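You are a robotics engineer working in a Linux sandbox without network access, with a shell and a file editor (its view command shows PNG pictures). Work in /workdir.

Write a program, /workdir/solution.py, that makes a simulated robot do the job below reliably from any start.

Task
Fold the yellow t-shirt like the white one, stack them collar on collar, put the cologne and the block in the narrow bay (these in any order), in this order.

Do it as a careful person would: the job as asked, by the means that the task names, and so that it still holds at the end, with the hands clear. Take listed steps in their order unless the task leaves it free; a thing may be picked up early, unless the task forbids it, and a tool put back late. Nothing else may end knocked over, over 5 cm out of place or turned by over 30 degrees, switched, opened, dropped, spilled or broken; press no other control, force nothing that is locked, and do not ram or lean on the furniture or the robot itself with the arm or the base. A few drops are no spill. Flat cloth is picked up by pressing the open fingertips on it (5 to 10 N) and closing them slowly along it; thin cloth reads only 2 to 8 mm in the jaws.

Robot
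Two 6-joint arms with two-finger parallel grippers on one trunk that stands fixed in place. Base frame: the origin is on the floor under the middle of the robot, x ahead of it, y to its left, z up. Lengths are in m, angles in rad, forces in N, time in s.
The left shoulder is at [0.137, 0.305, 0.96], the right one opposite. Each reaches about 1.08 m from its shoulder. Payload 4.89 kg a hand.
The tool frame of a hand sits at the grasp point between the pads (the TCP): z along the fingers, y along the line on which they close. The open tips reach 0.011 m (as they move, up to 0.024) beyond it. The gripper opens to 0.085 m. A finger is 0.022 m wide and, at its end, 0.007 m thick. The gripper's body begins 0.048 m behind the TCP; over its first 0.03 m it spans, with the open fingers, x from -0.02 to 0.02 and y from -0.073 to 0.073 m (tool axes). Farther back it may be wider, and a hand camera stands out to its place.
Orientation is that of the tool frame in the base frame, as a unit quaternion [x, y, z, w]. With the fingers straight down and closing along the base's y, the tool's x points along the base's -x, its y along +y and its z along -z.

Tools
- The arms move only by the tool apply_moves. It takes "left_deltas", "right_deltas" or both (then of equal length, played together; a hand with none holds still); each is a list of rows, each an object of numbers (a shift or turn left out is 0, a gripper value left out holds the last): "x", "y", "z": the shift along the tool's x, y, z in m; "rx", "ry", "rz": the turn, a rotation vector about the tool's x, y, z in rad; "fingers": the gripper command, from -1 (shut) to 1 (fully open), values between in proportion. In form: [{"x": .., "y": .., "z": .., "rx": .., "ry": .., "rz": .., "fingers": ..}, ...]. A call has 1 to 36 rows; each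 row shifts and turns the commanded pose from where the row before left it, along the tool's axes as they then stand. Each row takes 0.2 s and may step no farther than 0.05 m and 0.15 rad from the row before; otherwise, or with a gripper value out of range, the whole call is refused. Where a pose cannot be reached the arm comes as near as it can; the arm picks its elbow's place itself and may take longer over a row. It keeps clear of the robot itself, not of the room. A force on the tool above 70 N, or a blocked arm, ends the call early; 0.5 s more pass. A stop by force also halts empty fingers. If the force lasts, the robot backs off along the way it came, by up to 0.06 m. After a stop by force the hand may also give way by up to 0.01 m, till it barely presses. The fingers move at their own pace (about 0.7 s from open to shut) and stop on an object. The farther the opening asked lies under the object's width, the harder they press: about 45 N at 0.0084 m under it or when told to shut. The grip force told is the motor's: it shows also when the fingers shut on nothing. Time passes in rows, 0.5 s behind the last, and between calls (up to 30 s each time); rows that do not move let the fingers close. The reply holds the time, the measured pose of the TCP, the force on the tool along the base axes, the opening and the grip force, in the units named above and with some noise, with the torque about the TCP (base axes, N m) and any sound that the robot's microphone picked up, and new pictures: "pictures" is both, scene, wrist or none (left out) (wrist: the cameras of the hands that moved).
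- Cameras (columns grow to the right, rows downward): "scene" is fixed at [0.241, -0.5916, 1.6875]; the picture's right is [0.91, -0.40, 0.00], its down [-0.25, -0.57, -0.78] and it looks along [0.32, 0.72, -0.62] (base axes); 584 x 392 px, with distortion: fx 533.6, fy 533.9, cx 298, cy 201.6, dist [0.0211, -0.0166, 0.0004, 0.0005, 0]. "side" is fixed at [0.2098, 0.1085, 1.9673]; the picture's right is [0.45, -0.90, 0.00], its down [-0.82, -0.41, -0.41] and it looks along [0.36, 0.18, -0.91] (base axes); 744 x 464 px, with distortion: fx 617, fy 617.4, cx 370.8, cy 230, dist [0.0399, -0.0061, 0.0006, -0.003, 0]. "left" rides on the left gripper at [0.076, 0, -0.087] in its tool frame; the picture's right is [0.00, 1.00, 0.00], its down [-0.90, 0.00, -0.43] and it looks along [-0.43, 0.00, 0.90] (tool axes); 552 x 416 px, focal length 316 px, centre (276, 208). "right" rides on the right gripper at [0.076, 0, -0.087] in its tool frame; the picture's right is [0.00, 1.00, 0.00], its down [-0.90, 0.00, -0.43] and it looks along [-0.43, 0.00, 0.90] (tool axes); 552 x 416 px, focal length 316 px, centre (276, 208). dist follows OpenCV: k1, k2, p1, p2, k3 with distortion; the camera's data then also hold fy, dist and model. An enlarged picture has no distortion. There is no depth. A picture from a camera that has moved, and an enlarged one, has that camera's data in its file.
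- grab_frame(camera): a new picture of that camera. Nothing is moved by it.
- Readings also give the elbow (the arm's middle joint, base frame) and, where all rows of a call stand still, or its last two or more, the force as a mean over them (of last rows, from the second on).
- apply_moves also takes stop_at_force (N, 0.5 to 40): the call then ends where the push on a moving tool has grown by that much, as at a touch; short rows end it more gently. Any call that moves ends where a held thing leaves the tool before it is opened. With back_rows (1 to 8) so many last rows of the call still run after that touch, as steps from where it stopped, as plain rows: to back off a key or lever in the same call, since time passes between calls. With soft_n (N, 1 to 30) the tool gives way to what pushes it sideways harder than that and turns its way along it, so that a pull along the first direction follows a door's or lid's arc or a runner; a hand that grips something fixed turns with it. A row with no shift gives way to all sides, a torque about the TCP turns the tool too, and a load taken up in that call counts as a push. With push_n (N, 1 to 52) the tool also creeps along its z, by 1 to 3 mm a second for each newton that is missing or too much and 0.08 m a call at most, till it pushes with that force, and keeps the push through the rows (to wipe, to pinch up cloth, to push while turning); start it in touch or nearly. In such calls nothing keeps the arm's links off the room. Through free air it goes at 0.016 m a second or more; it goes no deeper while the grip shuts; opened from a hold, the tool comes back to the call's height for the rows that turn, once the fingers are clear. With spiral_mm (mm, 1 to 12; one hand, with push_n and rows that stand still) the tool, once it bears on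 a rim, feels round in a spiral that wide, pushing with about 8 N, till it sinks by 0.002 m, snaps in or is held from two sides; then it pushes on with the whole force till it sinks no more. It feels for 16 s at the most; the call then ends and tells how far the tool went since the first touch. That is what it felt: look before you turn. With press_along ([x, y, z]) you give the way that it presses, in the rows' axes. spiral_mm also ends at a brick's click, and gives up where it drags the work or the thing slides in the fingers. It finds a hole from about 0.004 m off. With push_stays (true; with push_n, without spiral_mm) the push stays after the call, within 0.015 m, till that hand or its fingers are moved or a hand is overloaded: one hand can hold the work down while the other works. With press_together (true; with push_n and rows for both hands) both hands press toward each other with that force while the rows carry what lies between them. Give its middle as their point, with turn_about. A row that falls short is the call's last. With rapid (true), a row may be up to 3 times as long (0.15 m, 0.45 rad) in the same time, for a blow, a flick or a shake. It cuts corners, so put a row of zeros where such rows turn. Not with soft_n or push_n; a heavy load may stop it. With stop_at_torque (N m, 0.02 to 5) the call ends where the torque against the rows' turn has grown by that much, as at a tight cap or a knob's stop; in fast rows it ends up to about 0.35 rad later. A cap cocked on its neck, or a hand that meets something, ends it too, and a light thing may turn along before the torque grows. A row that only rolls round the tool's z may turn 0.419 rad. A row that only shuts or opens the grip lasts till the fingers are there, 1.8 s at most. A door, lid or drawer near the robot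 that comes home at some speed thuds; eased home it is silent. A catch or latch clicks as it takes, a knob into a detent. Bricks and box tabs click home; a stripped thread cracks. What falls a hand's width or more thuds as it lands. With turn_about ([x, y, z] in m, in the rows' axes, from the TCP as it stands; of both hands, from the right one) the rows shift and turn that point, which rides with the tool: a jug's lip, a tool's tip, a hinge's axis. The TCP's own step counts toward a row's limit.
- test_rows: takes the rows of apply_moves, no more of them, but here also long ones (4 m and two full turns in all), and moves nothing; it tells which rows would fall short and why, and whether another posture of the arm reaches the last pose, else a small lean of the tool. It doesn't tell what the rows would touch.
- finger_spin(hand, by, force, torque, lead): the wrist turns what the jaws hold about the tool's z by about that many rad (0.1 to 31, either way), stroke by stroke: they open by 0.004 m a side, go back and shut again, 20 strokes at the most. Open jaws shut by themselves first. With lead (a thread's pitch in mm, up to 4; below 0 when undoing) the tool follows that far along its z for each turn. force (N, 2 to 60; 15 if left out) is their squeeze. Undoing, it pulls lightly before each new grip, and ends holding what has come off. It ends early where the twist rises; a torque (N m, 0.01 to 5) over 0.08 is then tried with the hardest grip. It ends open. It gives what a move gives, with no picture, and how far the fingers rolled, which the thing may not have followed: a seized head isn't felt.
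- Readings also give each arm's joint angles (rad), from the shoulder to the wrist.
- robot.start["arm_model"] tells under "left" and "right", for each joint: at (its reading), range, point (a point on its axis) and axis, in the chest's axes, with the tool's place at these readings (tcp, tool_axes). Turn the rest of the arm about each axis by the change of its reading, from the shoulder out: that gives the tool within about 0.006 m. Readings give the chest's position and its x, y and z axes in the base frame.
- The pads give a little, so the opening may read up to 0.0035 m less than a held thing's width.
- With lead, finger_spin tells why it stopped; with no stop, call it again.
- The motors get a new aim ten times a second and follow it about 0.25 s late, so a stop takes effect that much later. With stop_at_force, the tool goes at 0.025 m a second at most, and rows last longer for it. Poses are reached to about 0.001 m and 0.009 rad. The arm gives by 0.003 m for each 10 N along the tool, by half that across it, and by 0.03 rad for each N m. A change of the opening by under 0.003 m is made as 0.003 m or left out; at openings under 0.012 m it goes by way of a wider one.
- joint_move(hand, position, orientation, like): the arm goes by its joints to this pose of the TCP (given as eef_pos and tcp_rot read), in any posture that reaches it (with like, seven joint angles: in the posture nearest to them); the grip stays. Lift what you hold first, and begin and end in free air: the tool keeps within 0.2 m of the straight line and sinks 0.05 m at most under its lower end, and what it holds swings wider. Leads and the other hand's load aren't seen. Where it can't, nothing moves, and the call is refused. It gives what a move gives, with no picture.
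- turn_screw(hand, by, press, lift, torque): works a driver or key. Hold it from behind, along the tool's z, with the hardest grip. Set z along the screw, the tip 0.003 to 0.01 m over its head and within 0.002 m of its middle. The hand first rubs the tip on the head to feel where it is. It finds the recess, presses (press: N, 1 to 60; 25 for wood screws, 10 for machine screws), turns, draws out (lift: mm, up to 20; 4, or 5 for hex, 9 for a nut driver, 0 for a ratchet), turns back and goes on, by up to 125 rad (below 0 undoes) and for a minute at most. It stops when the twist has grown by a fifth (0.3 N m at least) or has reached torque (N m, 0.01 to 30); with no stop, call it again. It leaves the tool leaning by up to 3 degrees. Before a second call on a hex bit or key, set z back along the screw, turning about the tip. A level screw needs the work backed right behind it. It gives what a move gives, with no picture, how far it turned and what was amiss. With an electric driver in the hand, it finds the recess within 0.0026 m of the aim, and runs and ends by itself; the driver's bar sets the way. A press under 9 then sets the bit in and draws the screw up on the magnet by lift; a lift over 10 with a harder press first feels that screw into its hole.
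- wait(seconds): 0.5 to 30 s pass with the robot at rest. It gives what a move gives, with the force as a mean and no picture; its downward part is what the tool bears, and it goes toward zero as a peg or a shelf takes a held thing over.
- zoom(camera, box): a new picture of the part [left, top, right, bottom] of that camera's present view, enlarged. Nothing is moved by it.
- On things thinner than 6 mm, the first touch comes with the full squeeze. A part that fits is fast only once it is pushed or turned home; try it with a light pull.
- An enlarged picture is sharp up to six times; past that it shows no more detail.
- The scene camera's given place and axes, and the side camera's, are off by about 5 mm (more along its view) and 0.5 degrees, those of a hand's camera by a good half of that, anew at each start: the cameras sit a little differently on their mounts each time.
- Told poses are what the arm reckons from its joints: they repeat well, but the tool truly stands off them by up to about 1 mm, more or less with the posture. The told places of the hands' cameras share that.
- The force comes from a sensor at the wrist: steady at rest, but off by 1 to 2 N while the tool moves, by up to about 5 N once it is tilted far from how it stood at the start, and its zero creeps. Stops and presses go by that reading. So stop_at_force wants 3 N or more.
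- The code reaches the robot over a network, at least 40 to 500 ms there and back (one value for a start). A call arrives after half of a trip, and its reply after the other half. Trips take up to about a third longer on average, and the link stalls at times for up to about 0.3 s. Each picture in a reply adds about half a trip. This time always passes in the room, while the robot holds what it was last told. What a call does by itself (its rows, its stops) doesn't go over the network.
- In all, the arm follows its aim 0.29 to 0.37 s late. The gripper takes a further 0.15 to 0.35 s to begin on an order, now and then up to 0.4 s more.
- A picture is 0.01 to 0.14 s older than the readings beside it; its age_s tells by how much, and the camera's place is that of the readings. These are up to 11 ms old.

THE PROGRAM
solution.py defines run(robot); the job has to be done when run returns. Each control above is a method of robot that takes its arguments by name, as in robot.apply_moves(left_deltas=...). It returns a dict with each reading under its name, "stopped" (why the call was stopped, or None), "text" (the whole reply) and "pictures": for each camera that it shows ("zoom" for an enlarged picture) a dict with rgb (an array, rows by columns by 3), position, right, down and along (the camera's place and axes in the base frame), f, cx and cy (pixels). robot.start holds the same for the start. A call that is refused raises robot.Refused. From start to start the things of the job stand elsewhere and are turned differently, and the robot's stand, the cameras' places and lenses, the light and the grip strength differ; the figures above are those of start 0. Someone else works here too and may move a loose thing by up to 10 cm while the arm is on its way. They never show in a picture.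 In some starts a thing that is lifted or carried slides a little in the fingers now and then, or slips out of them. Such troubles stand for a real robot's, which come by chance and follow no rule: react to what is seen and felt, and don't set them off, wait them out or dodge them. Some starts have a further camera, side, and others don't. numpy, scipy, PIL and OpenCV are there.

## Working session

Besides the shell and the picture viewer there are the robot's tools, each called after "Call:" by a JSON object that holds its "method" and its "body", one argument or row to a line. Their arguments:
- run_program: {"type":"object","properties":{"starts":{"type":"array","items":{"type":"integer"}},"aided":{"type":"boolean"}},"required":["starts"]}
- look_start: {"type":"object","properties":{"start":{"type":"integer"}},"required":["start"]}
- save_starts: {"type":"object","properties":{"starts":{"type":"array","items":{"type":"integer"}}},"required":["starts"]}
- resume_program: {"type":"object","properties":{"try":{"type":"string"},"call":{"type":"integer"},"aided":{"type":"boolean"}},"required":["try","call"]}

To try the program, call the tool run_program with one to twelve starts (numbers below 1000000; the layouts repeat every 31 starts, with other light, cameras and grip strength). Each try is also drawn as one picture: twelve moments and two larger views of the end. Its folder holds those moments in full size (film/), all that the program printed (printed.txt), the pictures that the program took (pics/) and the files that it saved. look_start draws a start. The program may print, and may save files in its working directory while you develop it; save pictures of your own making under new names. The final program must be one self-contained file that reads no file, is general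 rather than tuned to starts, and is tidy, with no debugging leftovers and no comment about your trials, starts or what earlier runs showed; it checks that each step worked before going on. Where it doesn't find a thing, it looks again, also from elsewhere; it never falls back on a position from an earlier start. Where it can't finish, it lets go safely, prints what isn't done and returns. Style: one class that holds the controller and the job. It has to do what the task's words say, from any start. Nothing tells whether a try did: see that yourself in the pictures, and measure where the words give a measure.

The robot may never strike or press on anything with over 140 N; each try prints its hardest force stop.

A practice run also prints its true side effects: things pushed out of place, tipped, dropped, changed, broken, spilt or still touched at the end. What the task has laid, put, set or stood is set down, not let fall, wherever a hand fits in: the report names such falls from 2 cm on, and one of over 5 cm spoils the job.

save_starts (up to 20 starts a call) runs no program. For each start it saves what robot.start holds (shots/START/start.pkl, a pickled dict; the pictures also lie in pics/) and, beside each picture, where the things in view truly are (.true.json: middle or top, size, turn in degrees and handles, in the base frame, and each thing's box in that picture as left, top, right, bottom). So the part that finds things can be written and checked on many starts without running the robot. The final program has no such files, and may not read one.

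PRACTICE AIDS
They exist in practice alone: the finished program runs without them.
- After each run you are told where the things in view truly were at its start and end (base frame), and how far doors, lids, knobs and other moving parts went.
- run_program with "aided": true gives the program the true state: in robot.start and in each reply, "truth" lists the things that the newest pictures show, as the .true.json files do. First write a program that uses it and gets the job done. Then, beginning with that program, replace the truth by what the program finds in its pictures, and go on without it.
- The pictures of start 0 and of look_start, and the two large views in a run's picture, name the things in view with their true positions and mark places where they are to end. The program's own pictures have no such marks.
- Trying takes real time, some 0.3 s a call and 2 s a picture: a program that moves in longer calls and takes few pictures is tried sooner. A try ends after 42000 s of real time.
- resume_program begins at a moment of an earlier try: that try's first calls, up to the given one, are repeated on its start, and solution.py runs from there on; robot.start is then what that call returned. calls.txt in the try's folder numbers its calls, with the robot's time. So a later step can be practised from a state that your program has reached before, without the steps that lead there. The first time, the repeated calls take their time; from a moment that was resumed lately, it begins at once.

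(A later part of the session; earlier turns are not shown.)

```bash
cd /workdir; sed -n 262,312p src/b_see.py; cat src/ca_tray.py
```

```text
            return 1 - common / (cv2.contourArea(hull) + cv2.contourArea(model) - common)

        middle, fits = self.unproject(picture, pixels.mean(0), z + 0.028), []
        for start in at_height(np.tile(middle, (3, 1)), [0.0, 0.52, 1.05]):
            simplex = start + np.vstack([np.zeros(3), np.diag([0.006, 0.006, 0.25])])
            fits.append(optimize.minimize(mismatch, start, method='Nelder-Mead',
                                          options=dict(initial_simplex=simplex, xatol=3e-3, fatol=2e-3)))
        fit = min(fits, key=lambda fit: fit.fun)
        return 1 - fit.fun, fit.x[:2], fit.x[2]

    def fit_cologne(self, picture, pixels, z):
        """(quality, place, 0) of the standing bottle that best explains blue pixels; the label may hide its side."""
        body = [(BOTTLE_RADIUS, z + 0.056), (BOTTLE_RADIUS - 0.004, z + 0.065), (CAP_RADIUS, z + 0.068)]
        parts = [([(BOTTLE_RADIUS, z + 0.002)] + body, 0.4), (body, 1.0),
                 ([(CAP_RADIUS, z + 0.068), (CAP_RADIUS, z + BOTTLE_HEIGHT)], -1.0)]
        place = self.unproject(picture, pixels.mean(0), z + 0.05)
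        for _ in range(3):
            anchor = self.project(picture, at_height(place, z + 0.06))
            half = int(0.075 * picture['f'] / length(at_height(place, z + 0.06) - picture['position']))
            origin = np.round(anchor) - half
            weights = np.full((2 * half + 1,) * 2, -1.0, np.float32)
            for rings, weight in parts:
                outline = self.silhouette(picture, place, rings) - origin
                cv2.fillConvexPoly(weights, np.round(outline * 16).astype(np.int32), weight, shift=4)
            blue = np.zeros_like(weights)
            inside = (pixels - origin)[(abs(pixels - origin - half) <= half).all(1)].astype(int)
            blue[inside[:, 1], inside[:, 0]] = 1
            score = cv2.GaussianBlur(cv2.filter2D(blue, -1, weights + 1, borderType=cv2.BORDER_CONSTANT), (0, 0), 1.0)
            shift = np.array(np.unravel_index(score.argmax(), score.shape))[::-1] - half
            place = self.unproject(picture, anchor + shift, z + 0.06)
        return min(1.3 * blue[weights == 1].mean(), 1) * blue[weights > 0].sum() / len(pixels), place, 0.0

    def fit_thing(self, name, picture, in_bay=False):
        """Best match of the block or the cologne in a picture: (quality, place, yaw); the quality is 0 to 1."""
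        z = self.z + in_bay * TRAY_FLOOR
        mask = self.coloured(picture['rgb'], 'red' if name == 'block' else 'blue') & picture['free']
        scale = picture['f'] / (picture['position'][2] - z)
        mask = morph(mask, cv2.MORPH_OPEN, scale * 0.0008)
        count, labels = cv2.connectedComponents(morph(mask, cv2.MORPH_DILATE, scale * 0.012).astype(np.uint8))
        labels[~mask] = 0
        sizes = np.bincount(labels.ravel(), minlength=count)[1:]
        best = (0.0, None, 0.0)
        for label in 1 + np.argsort(-sizes)[:6]:
            pixels = np.argwhere(labels == label)[:, ::-1]
            if not (0.008 * scale) ** 2 < len(pixels) < (0.1 * scale) ** 2:
                continue
            fit = (self.fit_block if name == 'block' else self.fit_cologne)(picture, pixels, z)
            on_table = self.table_margin(fit[1]) > -0.01 and self.outside(self.tray, fit[1]) > 0
            if self.outside(self.bay, fit[1]) < 0 if in_bay else on_table:
                best = max(best, fit, key=lambda fit: fit[0])
        return best

    # ---------------------------------------------------------------- sliding the tray

    def with_tray(self, box, centre, turn):
        """Where a box that rides on the tray lies once the tray has this centre and is turned by this much."""
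        along, offset = heading(angle_of(self.tray['along']) + turn), self.within(self.tray, box['centre'])
        return dict(box, centre=centre + offset[0] * along + offset[1] * left_of(along), along=heading(angle_of(box['along']) + turn))

    @staticmethod
    def corners_of(box):
        along = box['along'][..., None, :]
        signs = np.array([[1, 1], [1, -1], [-1, -1], [-1, 1]]) * box['size'] / 2
        return box['centre'][..., None, :] + signs[:, :1] * along + signs[:, 1:] * left_of(along)

    def stands_safely(self, tray):
        """Whether the tray keeps off the wall and juts out only a little over the table's other edges."""
        corners = self.corners_of(tray)
        return ((self.table_margin(corners).min(-1) > -0.06) & (self.table_margin(tray['centre']) > 0.09)
                & (self.on_table(corners)[..., 1].max(-1) < self.table['size'][1] - 0.02))

    def tray_places(self, clear=True):
        """Centres and turns with which the tray can stand on the table, beginning with its present place."""
        centres = self.grid(self.tray['centre'], 1.3, 0.02).reshape(-1, 2)
        turns = np.radians(np.arange(-165, 180, 15))
        centres, turns = np.repeat(centres, len(turns), 0), np.tile(turns, len(centres))
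        tray = self.with_tray(self.tray, centres, turns)
        good = self.stands_safely(tray)
        centres, turns, along = centres[good], turns[good], tray['along'][good]
        offsets = self.obstacles()[::2] - centres[:, None]
        room = np.maximum(abs((offsets * along[:, None]).sum(-1)) - tray['size'][0] / 2,
                          abs((offsets * left_of(along)[:, None]).sum(-1)) - tray['size'][1] / 2).min(1)
        least = 0.012 if clear else -np.inf
        return np.vstack([self.tray['centre'], centres[room > least]]), np.append(0.0, turns[room > least])

    def obstacles(self):
        """Points round the things that lie on the table."""
        rings = [thing['place'] + 0.035 * heading(np.arange(12) * np.pi / 6) for thing in self.things.values()]
        shirt = [] if self.outside(self.tray, self.shirt_at) < 0 else [self.shirt_outline]
        return np.concatenate(rings + shirt + [[(9.0, 9.0)]])

    def tray_grip(self, centre, turn):
        """(hand, poses) for sliding the tray by the bay's end wall; None if no hand can or something is in the way."""
        parts = np.linspace(0, 1, 3 + int(length(centre - self.tray['centre']) / 0.04 + abs(turn) / 0.15))
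        way = self.with_tray(self.tray, self.tray['centre'] + parts[:, None] * (centre - self.tray['centre']), parts * turn)
        obstacles = self.obstacles()
        least = min(self.outside(self.tray, obstacles).min(), 0.015) - 0.003
        if self.table_margin(way['centre']).min() < 0.06 or any(
                self.outside(dict(way, centre=c, along=a), obstacles).min() < least for c, a in zip(way['centre'], way['along'])):
            return None
        if self.on_table(self.corners_of(way))[1:, :, 1].max() > self.table['size'][1] - 0.005:
            return None
        for tilt, offset in ((0.0, 0.0), (0.0, 0.06), (0.0, -0.06), (0.3, 0.0), (0.3, -0.06), (-0.3, 0.06), (0.5, -0.06)):
            options = []
            for hand in HANDS:
                for facing in (1, -1):
                    wall = way['centre'] - (way['size'][0] / 2 - 0.002) * way['along'] + offset * facing * left_of(way['along'])
                    first = self.pose(hand, at_height(wall[0], self.z + 0.016), angle_of(facing * left_of(way['along'][0])))
                    yaws = first[3] + parts * turn
                    poses = np.column_stack([at_height(wall, first[2]), yaws, tilt * heading(yaws), 0 * yaws])
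                    if self.feasible(hand, np.vstack([poses, poses[[0, -1]] + 0.08 * np.eye(7)[2]])).all():
                        options.append((abs(self.distance(hand, wall) - 0.6).max() + 0.05 * abs(yaws - self.bearing(hand, wall)).max(),
                                        len(options), hand, poses))
            if options:
                return min(options)[2:]
        return None

    def slide_tray(self, centre, turn):
        """Take the tray by a wall and slide it to a new place."""
        angle = angle_of(self.tray['along']) + turn
        self.find_tray(self.tray['centre'])
        self.tray_home = self.tray_home or self.tray
        self.note('sliding the tray')
        for _ in range(3):
            turn += wrap(angle - angle_of(self.tray['along']) - turn)
            grip = self.tray_grip(centre, turn)
            if grip is None:
                raise Failed('the tray cannot be moved')
            hand, poses = grip
            start = self.shifted(poses[0], opening=0.036)
            self.travel({h: self.shifted(start, [0, 0, 0.04]) if h == hand else self.home(h) for h in HANDS})
            if not self.move({hand: [start]}, stop_at_force=6):
                self.move({hand: [poses[0]]}, rest=3)
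                self.move({hand: poses[1:]}, speed=0.1)
                self.tray, self.pile, self.bay = (self.with_tray(box, centre, turn) for box in (self.tray, self.pile, self.bay))
                turn = 0.0
            self.let_go(hand, 0.036)
            self.find_tray(self.tray['centre'])
            if length(self.tray['centre'] - centre) < 0.015 and abs(wrap(angle_of(self.tray['along']) - angle)) < 0.1:
                return

    def make_room(self):
        """Slide the tray to its end of the table if it stands where both hands need to work."""
        def slack():
            return min(self.plan_lay(hold, side, things=False)['slack']
                       for hold, side in ((SHOULDER_HOLD, 1), (SHOULDER_HOLD, -1), (HALF_HOLD, None)))

        before, tray = slack(), self.tray
        along, deep = self.on_table(tray['centre'])
        inset = tray['size'][1] / 2 - 0.025
        along = inset if along < self.table['size'][0] / 2 else self.table['size'][0] - inset
        centre = self.table['corner'] + np.array([along, max(deep, tray['size'][0] / 2)]) @ self.table['axes']
        turn = wrap(2 * (angle_of(self.table['axes'][1]) - angle_of(tray['along']))) / 2
        self.tray = self.with_tray(tray, centre, turn)
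        after, self.tray = slack(), tray
        if before < 0.0 and after > before + 0.01 and self.tray_grip(centre, turn):
            self.slide_tray(centre, turn)
```

```bash
cd /workdir; cat src/d_cloth.py
```

```text
    # ---------------------------------------------------------------- seeing the shirt

    def see_shirt(self):
        """A map of the yellow shirt from above, pieced together from as many views as it takes."""
        hand = self.nearer_hand(self.shirt_at)
        self.travel({h: self.view_pose(h, self.shirt_at, 0.52) if h == hand else self.home(h) for h in HANDS}, 0.1)
        picture = self.snap(hand)
        if self.blob(picture, 'yellow') is None:
            self.shirt_at = self.unproject(*self.search('yellow', [self.snap('scene')]), self.z + 0.01)
            picture = self.look(self.shirt_at, 0.52)
            hand = self.nearer_hand(self.shirt_at)
        grid = self.grid(self.shirt_at, 0.9, MAP_STEP)
        rgb, valid = self.rectify(picture, grid, self.z + 0.004)
        for _ in range(4):
            mask = self.shirt_mask(rgb, valid)
            if not mask.any():
                raise Failed('the yellow t-shirt is out of sight')
            self.sharpen(hand, picture, grid, rgb, mask)
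            cut = morph(mask, cv2.MORPH_DILATE, 4) & ~valid
            if cut.sum() < 40:
                break
            picture = self.look(grid[largest(cut)].mean(0), 0.52, hand)
            more, seen = self.rectify(picture, grid, self.z + 0.004)
            rgb[seen & ~valid] = more[seen & ~valid]
            valid |= seen
        view = self.describe(grid, rgb, self.shirt_mask(rgb, valid))
        self.shirt_at, self.shirt_outline = grid[view['mask']].mean(0), view['outline'][::4]
        return view

    def describe(self, grid, rgb, mask):
        """The map with the shirt's outline (anticlockwise, a point every 2 mm) and its stitched edges."""
        rim = max(cv2.findContours(mask.astype(np.uint8), cv2.RETR_EXTERNAL, cv2.CHAIN_APPROX_NONE)[0], key=len)
        rim = ndimage.gaussian_filter1d(self.place_of(grid, rim[:, 0]), 2, axis=0, mode='wrap')
        if (left_of(rim) * np.roll(rim, -1, 0)).sum() < 0:
            rim = rim[::-1]
        run = np.concatenate([[0], np.cumsum(length(np.diff(rim, axis=0)))])
        outline = np.stack([np.interp(np.arange(0, run[-1], 0.002), run, rim[:, k]) for k in (0, 1)], -1)
        inward = left_of(unit(np.roll(outline, -5, 0) - np.roll(outline, 5, 0)))
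        light = np.log(np.maximum(rgb[..., :2].sum(-1), 0) + 8)
        depths = np.arange(0.002, 0.0215, 0.001)
        places = (outline[:, None, None] + depths[:, None, None] * inward[:, None, None]
                  + np.linspace(-0.006, 0.006, 7)[:, None] * left_of(inward)[:, None, None])
        profile = self.sample(grid, light, places).mean(-1)
        groove = np.minimum(profile[:, :-6], profile[:, 6:]) - profile[:, 3:-3]
        groove = ndimage.maximum_filter1d(groove, 3, axis=1)
        stitch = ndimage.median_filter(groove, (11, 1), mode='wrap').max(1)
        return dict(grid=grid, rgb=rgb, mask=mask, outline=outline, inward=inward, stitch=stitch,
                    area=mask.sum() * MAP_STEP ** 2)

    def sample(self, grid, image, places):
        cells = self.cell_of(grid, places)
        return ndimage.map_coordinates(image, [cells[..., 1], cells[..., 0]], order=1, mode='nearest')

    @staticmethod
    def stitched_edges(view, shortest=0.025):
        """Index ranges of the outline along which a row of stitches runs: cuffs and hem."""
        on = ndimage.minimum_filter1d(ndimage.maximum_filter1d(view['stitch'] > STITCH, 7, mode='wrap'), 7, mode='wrap')
        order = np.roll(np.arange(len(on)), -on.argmin())
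        labels, count = ndimage.label(on[order])
        runs = [order[labels == label] for label in range(1, count + 1)]
        return [run for run in runs if len(run) * 0.002 >= shortest]

    def shirt_mask(self, rgb, valid):
        yellow = morph(self.coloured(rgb, 'yellow') & valid, cv2.MORPH_OPEN, 2)
        yellow |= self.coloured(rgb, 'orange') & valid & morph(yellow, cv2.MORPH_CLOSE, 25)
        return ndimage.binary_fill_holes(largest(morph(yellow, cv2.MORPH_CLOSE, 1)))

    def sharpen(self, hand, picture, grid, rgb, mask):
        """Redraw the shirt's part of the map from an enlarged picture."""
        pixels = self.project(picture, at_height(grid[mask][::20], self.z))
        size = np.array(picture['rgb'].shape[1::-1])
        box = np.concatenate([np.clip(pixels.min(0) - 12, 0, size - 40), np.clip(pixels.max(0) + 12, 40, size)])
        zoomed = self.prepare(self.robot.zoom(camera=hand, box=[int(v) for v in box])['pictures']['zoom'], hand)
        more, seen = self.rectify(zoomed, grid, self.z + 0.004)
        rgb[seen] = more[seen]

    @staticmethod
    def corners(view):
        """The outline's convex corners, each with the way into the cloth and the stitching that leads up to it."""
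        outline, count = view['outline'], len(view['outline'])
        back, ahead = (unit(np.roll(outline, shift, 0) - outline) for shift in (12, -12))
        turn = wrap(angle_of(ahead) - angle_of(-back))
        found = []
        for i in np.flatnonzero((turn == ndimage.maximum_filter1d(turn, 21, mode='wrap')) & (turn > 0.65)):
            sides = [np.median(view['stitch'][(i + sign * np.arange(4, 20)) % count]) for sign in (-1, 1)]
            found.append(dict(index=i, point=outline[i], inward=unit(back[i] + ahead[i]), turn=turn[i],
                              stitch=max(sides), edge=(back[i], ahead[i])[int(sides[1] > sides[0])]))
        return found

    @staticmethod
    def pattern(shape):
        """Points round one of the shirt's shapes, with inward normals, edge names and sides."""
        rows, (half, names) = [], SHAPES[shape]
        for side in (1, -1):
            for name, a, b in zip(names, half * [1, side], half[1:] * [1, side]):
                count = int(round(length(b - a) / 0.008))
                rows += [(a + (b - a) * (i + 0.5) / count, -side * left_of(unit(b - a)), name, side) for i in range(count)]
        return [np.array(column) for column in zip(*rows)]

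    def fit_pattern(self, view, shape='flat'):
        """Lay a shape over the part of the shirt that matches it best, and tell which edges lie in place."""
        points, normals, names, sides = self.pattern(shape)
        stitched = np.isin(names, ('hem', 'cuff', 'collar'))
        weights = np.where(stitched, 1.6, 1.0)
        outline, inward, marked = view['outline'], view['inward'], view['stitch'] > STITCH
        low = outline.min(0) - 0.6
        guesses = []
        for angle in np.radians(np.arange(0, 360, 5)):
            axes = np.array([heading(angle), left_of(heading(angle))])
            i, k = np.nonzero((normals @ axes @ inward[::4].T > 0.975) & (stitched[:, None] == marked[::4]))
            cells = ((outline[::4][k] - (points[i] - [0.25, 0]) @ axes - low) / 0.012).astype(int)
            votes = np.zeros((180, 180))
            np.add.at(votes, tuple(cells.T), weights[i])
            votes = ndimage.uniform_filter(votes, 2)
            peak = np.unravel_index(votes.argmax(), votes.shape)
            guesses.append((votes[peak], angle, low + np.array(peak) * 0.012 - 0.25 * axes[0]))
        tree = spatial.cKDTree(np.hstack([outline, 0.02 * inward]))
        inner = view['grid'][::10, ::10][view['mask'][::10, ::10]]
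        hull = np.concatenate([points[sides == 1], points[sides == -1][::-1]]).astype(np.float32)
        fits = []
        for _, angle, origin in sorted(guesses, key=lambda guess: -guess[0])[:14]:
            for reach in (0.025, 0.02, 0.016, 0.014, 0.014, 0.014):
                axes = np.array([heading(angle), left_of(heading(angle))])
                placed, facing = origin + points @ axes, normals @ axes
                miss, nearest = tree.query(np.hstack([placed, 0.02 * facing]))
                agree = np.where(marked[nearest] == stitched, 1.0, 0.35)
                pull = weights * agree * np.maximum(1 - (miss / reach) ** 2, 0)
                slopes = np.column_stack([facing, (left_of(placed - placed.mean(0)) * facing).sum(1)])
                gaps = ((outline[nearest] - placed) * facing).sum(1)
                step = np.linalg.solve((slopes.T * pull) @ slopes + np.diag([0.3, 0.3, 0.005]), slopes.T @ (pull * gaps))
                origin, angle = origin + step[:2] + step[2] * left_of(origin - placed.mean(0)), angle + step[2]
            stray = sum(cv2.pointPolygonTest(hull, tuple(map(float, p)), True) < -0.015 for p in (inner - origin) @ axes.T)
            in_place = {(name, side): np.mean(((miss < 0.018) & (marked[nearest] | ~stitched))[(names == name) & (sides == side)])
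                        for name, side in set(zip(names, sides))}
            fits.append(dict(score=(pull.sum() - 0.12 * stray) / weights.sum(), origin=origin, axes=axes, in_place=in_place))
        return max(fits, key=lambda fit: fit['score'])

    # ---------------------------------------------------------------- handling cloth

    def pinch_pose(self, hand, place, across=None, opening=0.036, strictness=1.0, turn=0.0, beside=None):
        """(cost, pose) for pinching cloth, if possible with the jaws closing along 'across'."""
        yaws = (0.0 if across is None else angle_of(across)) + np.radians(np.arange(0, 360, 7.5))
        poses = self.upright_poses(hand, place, self.z + 0.002, yaws, np.arange(-0.6, 0.76, 0.05), opening).reshape(-1, 7)
        room = self.clearance(poses)
        cost = 0.6 * length(poses[:, 4:6]) + 0.1 * abs(poses[:, 3] - self.bearing(hand, place))
        cost += 30 * np.maximum(0.015 - room, 0)
        if across is not None:
            cost += strictness * 2 * np.arcsin(np.minimum(abs(heading(poses[:, 3]) @ unit(across)), 1)) ** 2
        good = self.feasible(hand, poses, 0.005) & (room >= 0.003)
        good &= abs(poses[:, 3] + turn - self.bearing(hand, place)) < 2.75
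        if beside and good.any():
            cost[good] += 40 * np.maximum(0.01 - self.arm_gap({**beside, hand: poses[good]}), 0)
        cost[~good] = np.inf
        return cost.min(), poses[cost.argmin()]

    def contact(self, pose, opening):
        """The pose with this opening, raised or lowered so that its lowest fingertip is at the pose's height."""
        facing = heading(pose[3])
        rise = 0.011 * abs(pose[4:6] @ facing) + (opening / 2 + 0.004) * abs(pose[4:6] @ left_of(facing))
        return self.shifted(pose, [0, 0, 0.9 * rise - 1.6 * opening ** 2], opening=opening)

    def pinch(self, poses, thickness=0.008):
        """Press the open fingertips on the cloth and close them along it; true if all hands hold cloth."""
        self.travel({hand: self.contact(self.shifted(pose, z=self.z + thickness + 0.002), pose[6])
                     for hand, pose in poses.items()}, 0.1)
        for hand in poses:
            self.touch_down([hand], thickness + 0.01)
        down = {hand: self.now(hand) for hand in poses}
        for _ in range(3):
            parts = [part for part in (0.65, 0.3, 0.0) if not part or part * 0.036 < min(map(self.width, poses))]
            if not self.move({hand: [self.shifted(down[hand], [0, 0, 1.6 * (1 - part ** 2) * pose[6] ** 2 - 0.0015], opening=pose[6] * part)
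                                     for part in parts] for hand, pose in poses.items()}, rest=2):
                break
        return all(self.holds_cloth(hand) for hand in poses)

    def holds_cloth(self, hand):
        return 0.0008 < self.width(hand) < 0.018

    def release(self, hands, opening=0.04):
        """Open the jaws where they stand, which spreads the pinched pleat again, and lift the hands."""
        paths = {}
        for hand in hands:
            pose = self.now(hand)
            pose[2] -= self.contact(pose, 0.0)[2] - pose[2]
            paths[hand] = [self.contact(pose, opening * part) for part in (0.5, 1.0)]
            paths[hand] += [paths[hand][-1]] + [self.shifted(paths[hand][-1], [0, 0, rise]) for rise in (0.015, 0.09)]
        self.move(paths)

    def trailing(self, poses, way, most=0.5):
        """The poses with the fingers pointing back against a way of travel, as far as the arms allow."""
        for amount in np.linspace(most, 0, 6):
            result, beyond = {}, {}
            for hand, pose in poses.items():
                trials = np.repeat([pose], 6, 0)
                trials[:, 4:6] = -way * np.linspace(amount, 0, 6)[:, None]
                leans = np.nan_to_num(self.leaned(hand, trials + np.pad(0.02 * way, (0, 5))), nan=9)
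                result[hand] = self.contact(self.within_reach(hand, trials[np.argmin(leans + np.linspace(0, amount, 6))]), 0.0)
                beyond[hand] = self.shifted(result[hand], 0.03 * way)
            if len(poses) == 1 or self.arm_gap(beyond) > 0.01:
                break
        return result

    def slip_off(self, hands, way, wipe=0.03):
        """Let go of a fold and stroke on over it, so that the pinched pleat lies down in the direction of travel."""
        paths = {}
        for hand in hands:
            pose = self.shifted(self.now(hand), opening=0.026)
            pose[2] += max(self.contact(pose, 0.026)[2] - self.contact(pose, 0.0)[2], 0)
            paths[hand] = [pose] * 3 + [self.shifted(pose, [*(wipe * way), rise]) for rise in (0.0, 0.02, 0.08)]
        self.move(paths, speed=0.15)

    def set_down(self, hands):
        """Lower whatever the hands hold onto the table near the shirt's place and let go."""
        poses = {hand: self.now(hand) for hand in hands}
        middle = np.mean([pose[:2] for pose in poses.values()], 0)
        for hand, pose in poses.items():
            pose[4:6] = 0.0
            poses[hand] = self.within_reach(hand, self.shifted(pose, 0.5 * (self.shirt_at - middle), self.z + 0.05))
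        if max(self.now(hand)[2] for hand in hands) > self.z + 0.06:
            self.move({hand: [pose] for hand, pose in poses.items()}, speed=0.15)
        self.release(hands)

    def best_pinch(self, place, across, also=(), **options):
        """(hand, pose) of the easier pinch at a place, among the hands that reach the further places as well."""
        plans = []
        for hand in HANDS:
            cost, pose = self.pinch_pose(hand, place, across, **options)
            cost += sum(10 * max(self.distance(hand, other) - 1.0, 0) for other in also) + self.distance(hand, place)
            plans.append((cost, hand, pose))
        cost, hand, pose = min(plans, key=lambda plan: plan[0])
        if not np.isfinite(cost):
            raise Failed('a part of the shirt is out of reach')
        return hand, pose

    def drag(self, place, goal, thickness=0.016, height=0.025):
        """Pull the cloth at a place across the table to the goal."""
        hand, pose = self.best_pinch(place, left_of(goal - place), [goal], strictness=0.3)
        if self.pinch({hand: pose}, thickness):
            shut = self.shifted(self.now(hand), opening=0.0)
            end = self.within_reach(hand, self.pose(hand, at_height(goal, self.z + 0.004), pose[3], opening=0.0))
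            self.move({hand: [self.shifted(shut, z=self.z + height), self.shifted(end, z=self.z + height),
                              self.contact(end, 0.0)]}, speed=0.18)
            self.shirt_at = self.shirt_at + goal - place
        self.release([hand])

    def bring_within_reach(self, view, places, reach=0.99):
        """Pull the whole shirt by its leading edge until each hand can reach its place of it."""
        shifts = self.grid((0.0, 0.0), 0.9, 0.015).reshape(-1, 2)
        moved = view['outline'][::8] + shifts[:, None]
        cost = length(shifts) + 4 * np.maximum(-0.02 - self.table_margin(moved).min(1), 0)
        cost += 4 * np.maximum(0.02 - self.outside(self.tray, moved).min(1), 0)
        for thing in self.things.values():
            cost += 4 * np.maximum(0.06 - length(moved - thing['place']).min(1), 0)
        for hand, place in places.items():
            cost += 5 * np.maximum(self.distance(hand, place + shifts) - reach, 0)
        shift = shifts[cost.argmin()]
        offsets, way = view['outline'] - self.shirt_at, unit(shift)
        leading = np.where(self.table_margin(view['outline'] + shift) > 0, offsets @ way - abs(offsets @ left_of(way)), -1)
        place = view['outline'][leading.argmax()] + 0.022 * view['inward'][leading.argmax()]
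        self.note('pulling the shirt within reach of both hands')
        self.drag(place, place + shift + 0.015 * way, 0.03)

    def pair_reach(self, one, other):
        """How far the arms must reach to take one of two places each without crossing."""
        return np.min([np.maximum(self.distance('left', a), self.distance('right', b))
                       + np.maximum(0.2 - unit(a - b) @ self.baseline, 0) * length(a - b) for a, b in ((one, other), (other, one))], 0)

    def likely_gap(self, places):
        """Room between the arms with the fingertips at these places and the hands leaning as they usually do."""
        poses = {}
        for hand, sign in zip(HANDS, (1, -1)):
            height, bearing = places[hand][..., 2:] - self.z, self.bearing(hand, places[hand])[..., None]
            lean = np.clip(0.3 + 3 * (self.distance(hand, places[hand])[..., None] - 0.8), 0, 0.7 + 2 * height)
            inward = sign * unit(places['right'][..., :2] - places['left'][..., :2])
            poses[hand] = np.concatenate([places[hand], angle_of(inward)[..., None],
                                          lean * heading(bearing[..., 0]) + np.minimum(height, 0.15) * inward, 0 * bearing], -1)
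        return self.arm_gap(poses)

    def plan_lay(self, hold, side=None, span=None, things=True):
        """Where two hands best lay down a hanging shirt; side tells to which side of their line it comes to lie."""
        span, travel = span or hold['span'], hold['hang']
        half = np.array(hold['half'])
        shape = np.concatenate([half, half[::-1] * [1, -1]])
        rim = [np.linspace(a, b, 4)[:-1] for a, b in zip(shape, np.roll(shape, -1, 0))]
        shape = np.concatenate(rim + [(shape + shape.mean(0)) / 2, [shape.mean(0)]])
        trunk = np.clip(shape, [-1, -0.15], [1, 0.15])
        ends = self.grid(self.table['corner'] + self.table['size'] / 2 @ self.table['axes'], 1.4, 0.015).reshape(-1, 2)
        ends = ends[(self.table_margin(ends) > 0) & (self.outside(self.tray, ends) > 0.02)
                    & (np.maximum(*(self.distance(hand, ends) for hand in HANDS)) < 1.25)]
        plans, stands = [], self.stacking_stands() if hold is HALF_HOLD else None
        for angle in np.radians(np.arange(0, 360, 5)):
            axes = np.array([heading(angle), left_of(heading(angle))])
            for sign in (side,) if side else (1, -1):
                across = {'left': sign * axes[1], 'right': -sign * axes[1]}
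                if across['left'] @ self.baseline < 0.1:
                    continue
                last = {hand: ends + across[hand] * span / 2 for hand in HANDS}
                first = {hand: last[hand] - travel * axes[0] for hand in HANDS}
                slack = np.min([np.minimum(1.05 - self.distance(hand, last[hand]), 1.085 - self.distance(hand, first[hand]))
                                for hand in HANDS], 0)
                keep = np.flatnonzero(slack > -0.12)
                if not len(keep):
                    continue
                cover = ends[keep, None] + shape @ axes
                limits = [slack[keep], self.table_margin(cover).min(1) + 0.03, self.outside(self.tray, cover).min(1),
                          self.table_margin(ends[keep, None] + trunk @ axes).min(1) - 0.005,
                          1.04 - np.minimum(*(self.distance(hand, cover) for hand in HANDS)).max(1)]
                limits += [self.table['size'][1] - 0.07 - self.on_table(points[hand][keep])[:, 1]
                           for points in (first, last) for hand in HANDS]
                pairs = [[ends[keep] + place @ axes for place in pair] for pair in np.array(hold['next'])]
                if hold is HALF_HOLD:
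                    limits += self.stacking_limits(pairs, cover, -axes[0], stands)
                else:
                    limits.append(hold['reach'] - np.min([self.pair_reach(*pair) for pair in pairs], 0))
                if things:
                    limits += [length(cover - thing['place']).min(1) - 0.045 for thing in self.things.values()]
                worst = np.min(limits, 0)
                best = np.argsort(-worst)[:12]
                stations = {hand: np.linspace(at_height(first[hand][keep[best]], self.z + travel),
                                              at_height(last[hand][keep[best]], self.z), 4) for hand in HANDS}
                worst = np.minimum(worst[best], self.likely_gap(stations).min(0) - 0.02)
                i, k = best[worst.argmax()], keep[best[worst.argmax()]]
                plans.append(dict(slack=worst.max(), side=sign, along=axes[0], cover=cover[i],
                                  **{hand: (first[hand][k], last[hand][k]) for hand in HANDS}))
        if not plans:
            raise Failed('there is no room to spread the shirt')
        plan = max(plans, key=lambda plan: plan['slack'])
        for _ in range(10):
            back = {hand: plan[hand][0] - 0.01 * plan['along'] for hand in HANDS}
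            if all(0.42 < self.distance(hand, back[hand]) < 1.08 and self.outside(self.tray, back[hand]) > 0.05
                   and self.on_table(back[hand])[1] < self.table['size'][1] - 0.07 for hand in HANDS):
                plan.update({hand: (back[hand], plan[hand][1]) for hand in HANDS})
        return plan

    def line_of(self, left, right):
        """Direction from the right hand's place to the left one's, counted on from that of the shoulders."""
        return angle_of(self.baseline) + wrap(angle_of(left[:2] - right[:2]) - angle_of(self.baseline))

    def take_hold(self, poses, thickness=0.008):
        """Pinch the cloth with both hands and raise it a little; the middle, direction and width of the hold."""
        if not self.pinch(poses, thickness):
            raise Slipped
        left, right = (poses[hand][:2] for hand in HANDS)
        self.twist = {hand: poses[hand][3] - self.line_of(left, right) for hand in HANDS}
        return (left + right) / 2, self.line_of(left, right), length(left - right)

    def between(self, middle, line, width, height):
        """Both hands' poses for a hold of this width; they turn with the line between them."""
        poses = {}
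        for hand, sign in zip(HANDS, (1, -1)):
            pose = self.pose(hand, at_height(middle + sign * width / 2 * heading(line), self.z + height), 0.0, opening=0.0)
            bearing = self.bearing(hand, pose)
            pose[3] = bearing + np.clip(self.twist[hand] + line - bearing, -2.75, 2.75)
            pose[4:6] = -sign * min(height, 0.15) * heading(line)
            poses[hand] = self.within_reach(hand, pose)
        return poses

    def raised(self, rise):
        return {hand: self.shifted(self.now(hand), [0, 0, rise]) for hand in HANDS}

    def play(self, *stages, **options):
        """Carry the cloth through stages, each with a pose for both hands."""
        stop = self.move({hand: [stage[hand] for stage in stages] for hand in HANDS}, **options)
        if stop and ('left the tool' in stop or 'stop_at_force' not in options) or not all(map(self.holds_cloth, HANDS)):
            raise Slipped

    def pull_taut(self, stages, middle, line, width, longest, height):
        """Go through stages to a hold, and widen that until the cloth is taut; the width at which it is just so."""
        taut, loose = (self.between(middle, line, span, height) for span in (longest, width))
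        for hand in HANDS:
            loose[hand][3:6] = taut[hand][3:6]
        self.play(*stages, loose)
        self.play({hand: self.shifted(self.now(hand), taut[hand][:3] - loose[hand][:3]) for hand in HANDS}, stop_at_force=3.0)
        return length(self.now('left')[:2] - self.now('right')[:2]) - 0.012

    def spread(self, poses, hold, side=None, thickness=0.008):
        """Lift the shirt with both hands, pull it taut between them and lay it down flat."""
        plan = self.plan_lay(hold, side)
        start, line, span = self.take_hold(poses, thickness)
        over, top = np.mean([plan[hand] for hand in HANDS], (0, 1)), hold['hang'] + 0.02
        direction, span = self.line_of(plan['left'][0], plan['right'][0]), min(span - 0.015, hold['span'])
        lifting = [self.raised(0.03), self.between(0.6 * start + 0.4 * over, 0.75 * line + 0.25 * direction, span, 0.55 * top)]
        span = self.pull_taut(lifting, over, direction, span, hold['longest'], top)
        self.note('the shirt hangs %.2f m wide' % span)
        if abs(span - hold['span']) > 0.025:
            plan = self.plan_lay(hold, plan['side'], span)
            direction = self.line_of(plan['left'][0], plan['right'][0])
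        first, last = np.mean([plan[hand] for hand in HANDS], 0)
        way = length(last - first)
        stages = [self.between(last - left * plan['along'], direction, span, height)
                  for left, height in [(way, top), (0.78 * way, 0.8 * top), *hold['finish']]]
        self.shirt_at, self.shirt_top = plan['cover'][-1], 0.04
        if hold is HALF_HOLD:
            self.play(*stages, self.trailing(self.between(last, direction, span, 0.01), plan['along']))
            self.slip_off(HANDS, plan['along'])
        else:
            self.play(*stages, {hand: self.contact(pose, 0.0) for hand, pose in self.between(last, direction, span, 0.003).items()})
            self.release(HANDS)
```

```bash
cd /workdir; cat src/e_open.py src/f_fold.py; cat dev/devjob.py; cat dev/e11.py; cat dev/e12.py; cat dev/ed.py
```

```text
    # ---------------------------------------------------------------- opening the shirt out

    def pinch_pair(self, places, directions, strictness, turns=(0.0, 0.0)):
        """(cost, poses) for pinching at the left and at the right hand's place; no poses if that cannot be done."""
        poses, costs = {}, {}
        for hand, place, across, turn in 2 * list(zip(HANDS, places, directions, turns)):
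            others = {other: pose for other, pose in poses.items() if other != hand and np.isfinite(costs[other])}
            costs[hand], poses[hand] = self.pinch_pose(hand, place, across, strictness=strictness, turn=turn, beside=others)
        cost = sum(min(costs[hand], 3 + 10 * max(self.distance(hand, place) - 1.0, 0)) for hand, place in zip(HANDS, places))
        uncrossed = unit(places[0] - places[1]) @ self.baseline
        good = np.isfinite(sum(costs.values())) and self.arm_gap(poses) > -0.005 and uncrossed > -0.3
        return cost - 1.5 * uncrossed + 100 * (uncrossed <= -0.3) + 2 * (not good), poses if good else None

    def share_out(self, places, directions, strictness=0.3):
        """Which hand takes which of two places: (place for each hand, pose for each hand or None if out of reach)."""
        (_, poses), order = min(((self.pinch_pair(places[::order], directions[::order], strictness), order) for order in (1, -1)),
                                key=lambda plan: plan[0][0])
        return dict(zip(HANDS, places[::order])), poses

    def hang_by(self, view, places, directions, hold, lead, thickness=0.008, strictness=0.3):
        """Hang the shirt by two places and lay it down with the part that now lies toward 'lead' in front.

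        True if that was done; false if the places first had to be pulled within reach.
        """
        mine, poses = self.share_out(places, directions, strictness)
        if poses is None:
            self.bring_within_reach(view, mine)
            return False
        self.spread(poses, hold, 1 if lead is None else int(np.sign(left_of(lead) @ (mine['left'] - mine['right']))), thickness)
        return True

    def shake_out(self, view):
        """Hang the shirt by two far-apart corners, stitched ones if they show, and lay it down."""
        corners = self.corners(view)
        pair = max(((a, b) for i, a in enumerate(corners) for b in corners[:i]),
                   key=lambda pair: length(pair[0]['point'] - pair[1]['point']) + sum(3 * min(c['stitch'], 0.085) for c in pair))
        self.note('hanging the shirt by two corners')
        return self.hang_by(view, [c['point'] + 0.022 * c['inward'] for c in pair], [c['edge'] for c in pair], CORNER_HOLD, None, 0.016)

    def edge_grip(self, view, point, inset=0.013):
        """A place just inside the outline next to a point, and the outline's direction there."""
        i = length(view['outline'] - point).argmin()
        return view['outline'][i] + inset * view['inward'][i], left_of(view['inward'][i])

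    def face_up(self, view):
        """Whether the print on the shirt's front shows."""
        return (self.coloured(view['rgb'], 'orange') & morph(view['mask'], cv2.MORPH_ERODE, 4)).sum() > 120

    def hang_by_shoulders(self, view, fit, across=0.15, flip=False):
        """Hang the shirt by its shoulders and lay it down."""
        along = np.interp(across, PATTERN[6:3:-1, 1], PATTERN[6:3:-1, 0])
        grips = [self.edge_grip(view, fit['origin'] + np.array([along, side * across]) @ fit['axes']) for side in (1, -1)]
        self.note('hanging the shirt by its shoulders')
        hold = dict(SHOULDER_HOLD, span=2 * across - 0.02, hang=along - 0.005, half=(PATTERN[1:7] - [along - 0.012, 0])[::-1])
        return self.hang_by(view, *zip(*grips), hold, fit['axes'][0] * (-1 if flip else 1))

    def hang_by_hem(self, view, fit, across=0.127):
        """Hang the shirt by its hem, which lets the shoulders fall open, and lay it down."""
        grips = [self.edge_grip(view, fit['origin'] + side * across * fit['axes'][1]) for side in (1, -1)]
        self.note('hanging the shirt by its hem')
        return self.hang_by(view, *zip(*grips), HEM_HOLD, -fit['axes'][0])

    # ---------------------------------------------------------------- folding

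    @staticmethod
    def in_shirt(fit, points):
        """Coordinates from the hem to the collar and across."""
        return (points - fit['origin']) @ fit['axes'].T

    def fold_in_half(self, view, fit):
        """Lift the shirt at both ends of its middle line and lay it down with the lower half underneath."""
        inside = self.in_shirt(fit, view['outline'])
        across = inside[abs(inside[:, 0] - HALFWAY) < 0.006, 1]
        places = [(HALFWAY, min(across.max(), 0.155) - 0.016), (HALFWAY, max(across.min(), -0.155) + 0.016)]
        self.note('folding the shirt in two')
        return self.hang_by(view, fit['origin'] + places @ fit['axes'], [fit['axes'][0]] * 2, HALF_HOLD, -fit['axes'][0], strictness=1.0)

    @staticmethod
    def lay_points(pile, order, across):
        """Places over a pile for the left and the right hand; with order 1 the left one holds the collar end."""
        return [pile['centre'] + (grip - pile['size'][0] / 2) * pile['along'] + across * left_of(pile['along'])
                for grip in SIDE_GRIPS[::order]]

    def stacking_slack(self, pile, order):
        """How much reach the arms have to spare when they lay the shirt on a pile (or on each of many)."""
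        limits = [0.1 * (order * pile['along'] @ self.baseline + 0.3)]
        stations = [[at_height(point, self.z + 0.07) for point in self.lay_points(pile, order, across)] for across in (-CREASE, CREASE)]
        for points in stations:
            for hand, point in zip(HANDS, points):
                limits += [1.02 - self.distance(hand, point), self.distance(hand, point) - 0.33,
                           self.table['size'][1] - 0.08 - self.on_table(point[..., :2])[..., 1]]
        slack = np.atleast_1d(np.min(limits, 0))
        near = slack > -0.02
        for points in stations if near.any() else ():
            gap = self.likely_gap({hand: point.reshape(-1, 3)[near] for hand, point in zip(HANDS, points)})
            slack[near] = np.minimum(slack[near], gap + 0.01)
        return slack

    def stacking_places(self, order, clear=True):
        """(costs, centres, turns) of the tray's moves after which both hands reach all of the white shirt, least first."""
        centres, turns = self.tray_places(clear)
        slack = self.stacking_slack(self.with_tray(self.pile, centres, turns), order)
        costs = length(centres - self.tray['centre']) + 0.15 * abs(turns) + 6 * np.maximum(0.02 - slack, 0)
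        costs[1:] += 0.1
        best = [i for i in np.argsort(costs) if slack[i] > -0.02]
        return costs[best], centres[best], turns[best]

    def stacking_stands(self):
        """For each order of the hands, the cost of the tray's least move and the place that it then takes."""
        stands = {}
        for order in (1, -1):
            costs, centres, turns = self.stacking_places(order, False)
            if len(costs):
                stands[order] = costs[0], self.with_tray(self.tray, centres[0], turns[0])
        return stands

    def stacking_limits(self, pairs, cover, collar, stands):
        """How well the hands reach a side of the halved shirt, and how much room that leaves for the tray."""
        limits = [np.full(len(cover), -0.1)]
        for order, (cost, tray) in stands.items():
            reach = np.min([np.maximum(*(self.distance(hand, place) for hand, place in zip(HANDS, pair[::order]))) for pair in pairs], 0)
            limits.append(np.minimum(np.minimum(HALF_HOLD['reach'] - reach, self.outside(tray, cover).min(1) - 0.01),
                                     0.1 * (order * collar @ self.baseline + 0.1)) - 0.04 * cost)
        return [np.max(limits, 0)]

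    def plan_stack(self, fit):
        """Which side to lift, with which hand at the collar end, and where the tray has to stand for it."""
        plans = []
        for order in (1, -1):
            costs, centres, turns = self.stacking_places(order)
            for cost, centre, turn in zip(costs[:1500], centres, turns):
                slide = (centre, turn) if turn or length(centre - self.tray['centre']) else None
                if slide and not self.tray_grip(*slide):
                    continue
                ends = self.lay_points(self.with_tray(self.pile, centre, turn), order, 0.0)
                for side in (1, -1):
                    places = fit['origin'] + [(HALFWAY + grip, side * CREASE) for grip in SIDE_GRIPS[::order]] @ fit['axes']
                    twists = [self.line_of(*ends) - self.line_of(*places) + self.bearing(hand, place) - self.bearing(hand, end)
                              for hand, place, end in zip(HANDS, places, ends)]
                    effort, poses = self.pinch_pair(places, [fit['axes'][1]] * 2, 1.0, twists)
                    plans.append(dict(cost=3 * cost + effort + 10 * (poses is None), order=order, side=side, slide=slide,
                                      places=dict(zip(HANDS, places)), poses=poses))
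                break
        if not plans:
            raise Failed('the tray cannot be brought within reach of both hands')
        return min(plans, key=lambda plan: plan['cost'])

    def fold_onto_pile(self, view, fit):
        """Hang the halved shirt by one side's fold line and lay it on the white one, out and back, so that both
        sides end underneath. True if that was done; false if it first had to be pulled within reach."""
        plan = self.plan_stack(fit)
        if plan['poses'] is None:
            self.bring_within_reach(view, plan['places'], 0.96)
            return False
        if plan['slide']:
            self.slide_tray(*plan['slide'])
        self.note('folding the sides under and laying the shirt on the white one')
        middle, line, span = self.take_hold(plan['poses'], 0.014)
        way = plan['side'] * left_of(self.pile['along'])

        def over_pile(across, height):
            ends = self.lay_points(self.pile, plan['order'], plan['side'] * across)
            return self.between(sum(ends) / 2, self.line_of(*ends), span, PILE_HEIGHT + height)

        top = PILE_HEIGHT + SIDE_LAY[0][1] + 0.02
        self.play(self.raised(0.03), self.between(middle, line, span, top), speed=0.15)
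        self.play(*self.swing(middle, line, span, self.lay_points(self.pile, plan['order'], plan['side'] * SIDE_LAY[0][0]), top), speed=0.15)
        self.shirt_at = self.pile['centre']
        self.play(*(over_pile(*step) for step in SIDE_LAY[:-1]), self.trailing(over_pile(*SIDE_LAY[-1]), way), speed=0.1)
        self.slip_off(HANDS, way, 0.02)
        return True

    def swing(self, middle, line, span, goals, height):
        """Stages that take a hold across to the two hands' goals."""
        return [self.between(middle + part * (sum(goals) / 2 - middle), line + part * (self.line_of(*goals) - line), span, height)
                for part in np.linspace(0, 1, 7)[1:]]


import time, pickle, traceback
np.set_printoptions(precision=3, suppress=True, linewidth=200)
class Counted:
    def __init__(s,r): s.r=r; s.n=0; s.start=r.start; s.Refused=r.Refused
    def __getattr__(s,k):
        f=getattr(s.r,k)
        def g(**a): s.n+=1; return f(**a)
        return g
class Dev(Job):
    def __init__(s, robot):
        s.t0=time.time(); s.truth={}; s.n=0; Job.__init__(s, Counted(robot)); s.read(robot.start)
    def read(s, reply):
        t=reply.get('truth')
        if t:
            for o in (t['things'] if isinstance(t,dict) else t): s.truth[o['name']]=o
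        if reply.get('stopped') and 'as much as was asked' not in reply['stopped']: s.note('STOP '+reply['stopped'][:110])
        if 'left_eef_pos' in reply and len(reply['text'].split('clock:')[0])>3 and not reply.get('stopped'): s.note('TEXT '+reply['text'].split('clock:')[0][:150])
        return Job.read(s, reply)
    def note(s, text):
        with open('log.txt','a') as f: f.write('%5.0f|%4.0f %s\n'%(s.state['clock'],time.time()-s.t0,text))
    film=()
    def shot(s,tag,at,size=0.3,cams=('scene','side')):
        for cam in cams:
            p=s.robot.start['pictures'].get(cam) or getattr(s,'fixed',{}).get(cam)
            if p is None: continue
            c=s.project(p,at); r=size*p['f']/length(at-p['position']); H,W=p['rgb'].shape[:2]
            box=[int(np.clip(c[0]-r,0,W-40)),int(np.clip(c[1]-r,0,H-40)),int(np.clip(c[0]+r,40,W)),int(np.clip(c[1]+r,40,H))]
            z=s.robot.zoom(camera=cam,box=box)['pictures']['zoom']; s.k=getattr(s,'k',0)+1; cv2.imwrite('shot%02d_%s_%s.png'%(s.k,tag,cam),z['rgb'][...,::-1])
    def move(s, paths, **kw):
        n=len(next(iter(paths.values())))
        if s.film and n==s.film[0] and all(s.opening[h]<0.001 for h in paths) and max(p[-2][2] for p in paths.values())<s.z+0.1:
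            cuts=[0,*s.film[1:],n]; s.film=()
            for a,b in zip(cuts,cuts[1:]):
                r=s.move({h:p[a:b] for h,p in paths.items()},**kw)
                at=np.mean([s.now(h)[:3] for h in paths],0); at[2]=(at[2]+s.z)/2; s.shot('n%d_%d'%(n,b),at,0.26,('scene',))
                if r: break
            return r
        r=Job.move(s, paths, **kw)
        if not r:
            for h in paths:
                e=length(s.now(h)[:3]-paths[h][-1][:3])
                if e>0.012: s.note('  off by %.3f %s at %s'%(e,h,paths[h][-1]))
        return r
    def pinch(s, poses, *a, **k):
        r=Job.pinch(s, poses, *a, **k); s.note('  pinch '+' '.join('%s z%.0f t%.1f w%.0f F%.0f'%(h[0],1000*(s.now(h)[2]-s.z),length(s.now(h)[4:6]),1000*s.width(h),s.state[h+'_force'][2]) for h in poses)); return r
    def see_shirt(s):
        v=Job.see_shirt(s); s.n+=1; y=s.truth.get('yellow t-shirt')
        pickle.dump(dict(centre=v['grid'].mean((0,1)),rgb=np.clip(v['rgb'],0,255).astype(np.uint8),mask=np.packbits(v['mask']),truth=y,table=s.table,tray=s.tray,pile=s.pile,bay=s.bay,gains=s.gains,call=s.robot.n,things=s.things,z=s.z,clock=s.state['clock']),open('see%02d.pkl'%s.n,'wb'))
        s.note('  see%02d area %.4f %s call %d'%(s.n,v['area'],(y['lies_open'],y['top_z']) if y else '',s.robot.n)); return v
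    def report(s):
        T=s.truth
        for n,t in s.things.items():
            if n in T: print('   ',n,t['place'],'err',t['place']-T[n]['centre'][:2],'tilt',T[n]['tilt'])
        if 'narrow bay' in T: print('    bay err',s.bay['centre']-T['narrow bay']['top'][:2],s.bay['size'],'pile err',s.pile['centre']-T['folded white t-shirt']['centre'][:2],s.pile['size'],'%.1f'%(np.degrees(angle_of(s.pile['along']))-T['narrow bay']['yaw']),'table',s.table['corner'],s.table['size'])
    def restore(s, f):
        d=pickle.load(open('/workdir/runs/'+f+'.pkl','rb'))
        for k in('table','tray','pile','bay','things','z','gains'): setattr(s,k,d[k])
        n=d['rgb'].shape[0]; grid=s.grid(d['centre'],n*MAP_STEP+1e-6,MAP_STEP); mask=np.unpackbits(d['mask'])[:n*n].reshape(n,n)>0
        s.shirt_at=grid[mask].mean(0); s.robot.n=d['call']; s.n=int(f[-2:]); s.shirt_top=0.04
        v=s.describe(grid,d['rgb'].astype(np.float32),mask); s.shirt_outline=v['outline'][::4]
        return v
def run(robot):
    import os; S=int(os.getcwd().split('start')[-1])
    V={0:'H',3:'H',7:'H',1:'N',20:'N',5:'-',8:'-',4:'-',16:'-',15:'n',6:'h',29:'h'}[S]
    j=Dev(robot); j.survey(); j.see_shirt(); j.clear_work_area()
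    def look(folded=()):
        v=j.see_shirt(); F=j.fit_pattern(v,folded); j.note('score %.2f up %d'%(F['score'],j.face_up(v))); return v,F
    for _ in range(4):
        if j.shake_out(j.see_shirt()): break
    for _ in range(3):
        v,F=look()
        if F['score']<.2: j.shake_out(v); continue
        if j.hang_by_shoulders(v,F,0.095 if V in 'Nn' else 0.15,V=='N'): break
    v,F=look()
    if F['score']<.3 or v['area']<.105:
        j.hang_by_shoulders(v,F,0.15); v,F=look()
    if V in 'Hh':
        for _ in range(2):
            ok=j.hang_by_hem(v,F,V=='H'); v,F=look()
            if ok: break
    for _ in range(3):
        sd=j.fold_first_side(v,F)
        if sd: break
        v,F=look()
    else: return
    v=j.see_shirt(); F,sd=max(((j.fit_pattern(v,(k,)),k) for k in (1,-1)),key=lambda f:f[0]['score']); j.note('score %.2f side %d'%(F['score'],sd))
    for _ in range(2):
        j.film=(8,4,6)
        if j.fold_second_side(v,F,-sd): break
        v,F=look((sd,))
    v,F=look((1,-1))
    for _ in range(2):
        j.film=(6,1,3,5)
        if j.stack(v,F): break
        v,F=look((1,-1))
    j.see_shirt(); j.shot('end',at_height(j.pile['centre'],j.z+0.04),0.2)
def run(robot):
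    j=Dev(robot); v=j.restore('015_start6/see07'); j.fixed=pickle.load(open('/workdir/shots/6/start.pkl','rb'))['pictures']
    F=j.fit_pattern(v,(1,-1)); j.note('score %.2f'%F['score'])
    j.film=(5,1,3,4)
    try: j.note('stack %s'%j.stack(v,F))
    except Slipped: j.note('slipped')
    j.see_shirt(); j.shot('end',at_height(j.pile['centre'],j.z+0.04),0.2)
def sub(f,a,b,n=1):
    s=open(f).read(); assert s.count(a)>=1,(f,a); open(f,'w').write(s.replace(a,b) if n==0 else s.replace(a,b,n))
def cut(f,a,b,new):
    s=open(f).read(); i=s.index(a); k=s.index(b,i) if b else len(s); open(f,'w').write(s[:i]+new+s[k:])
A,B,C,T,D,E,F,G=('/workdir/src/%s.py'%n for n in('a_core','b_see','c_things','ca_tray','d_cloth','e_open','f_fold','g_job'))
```

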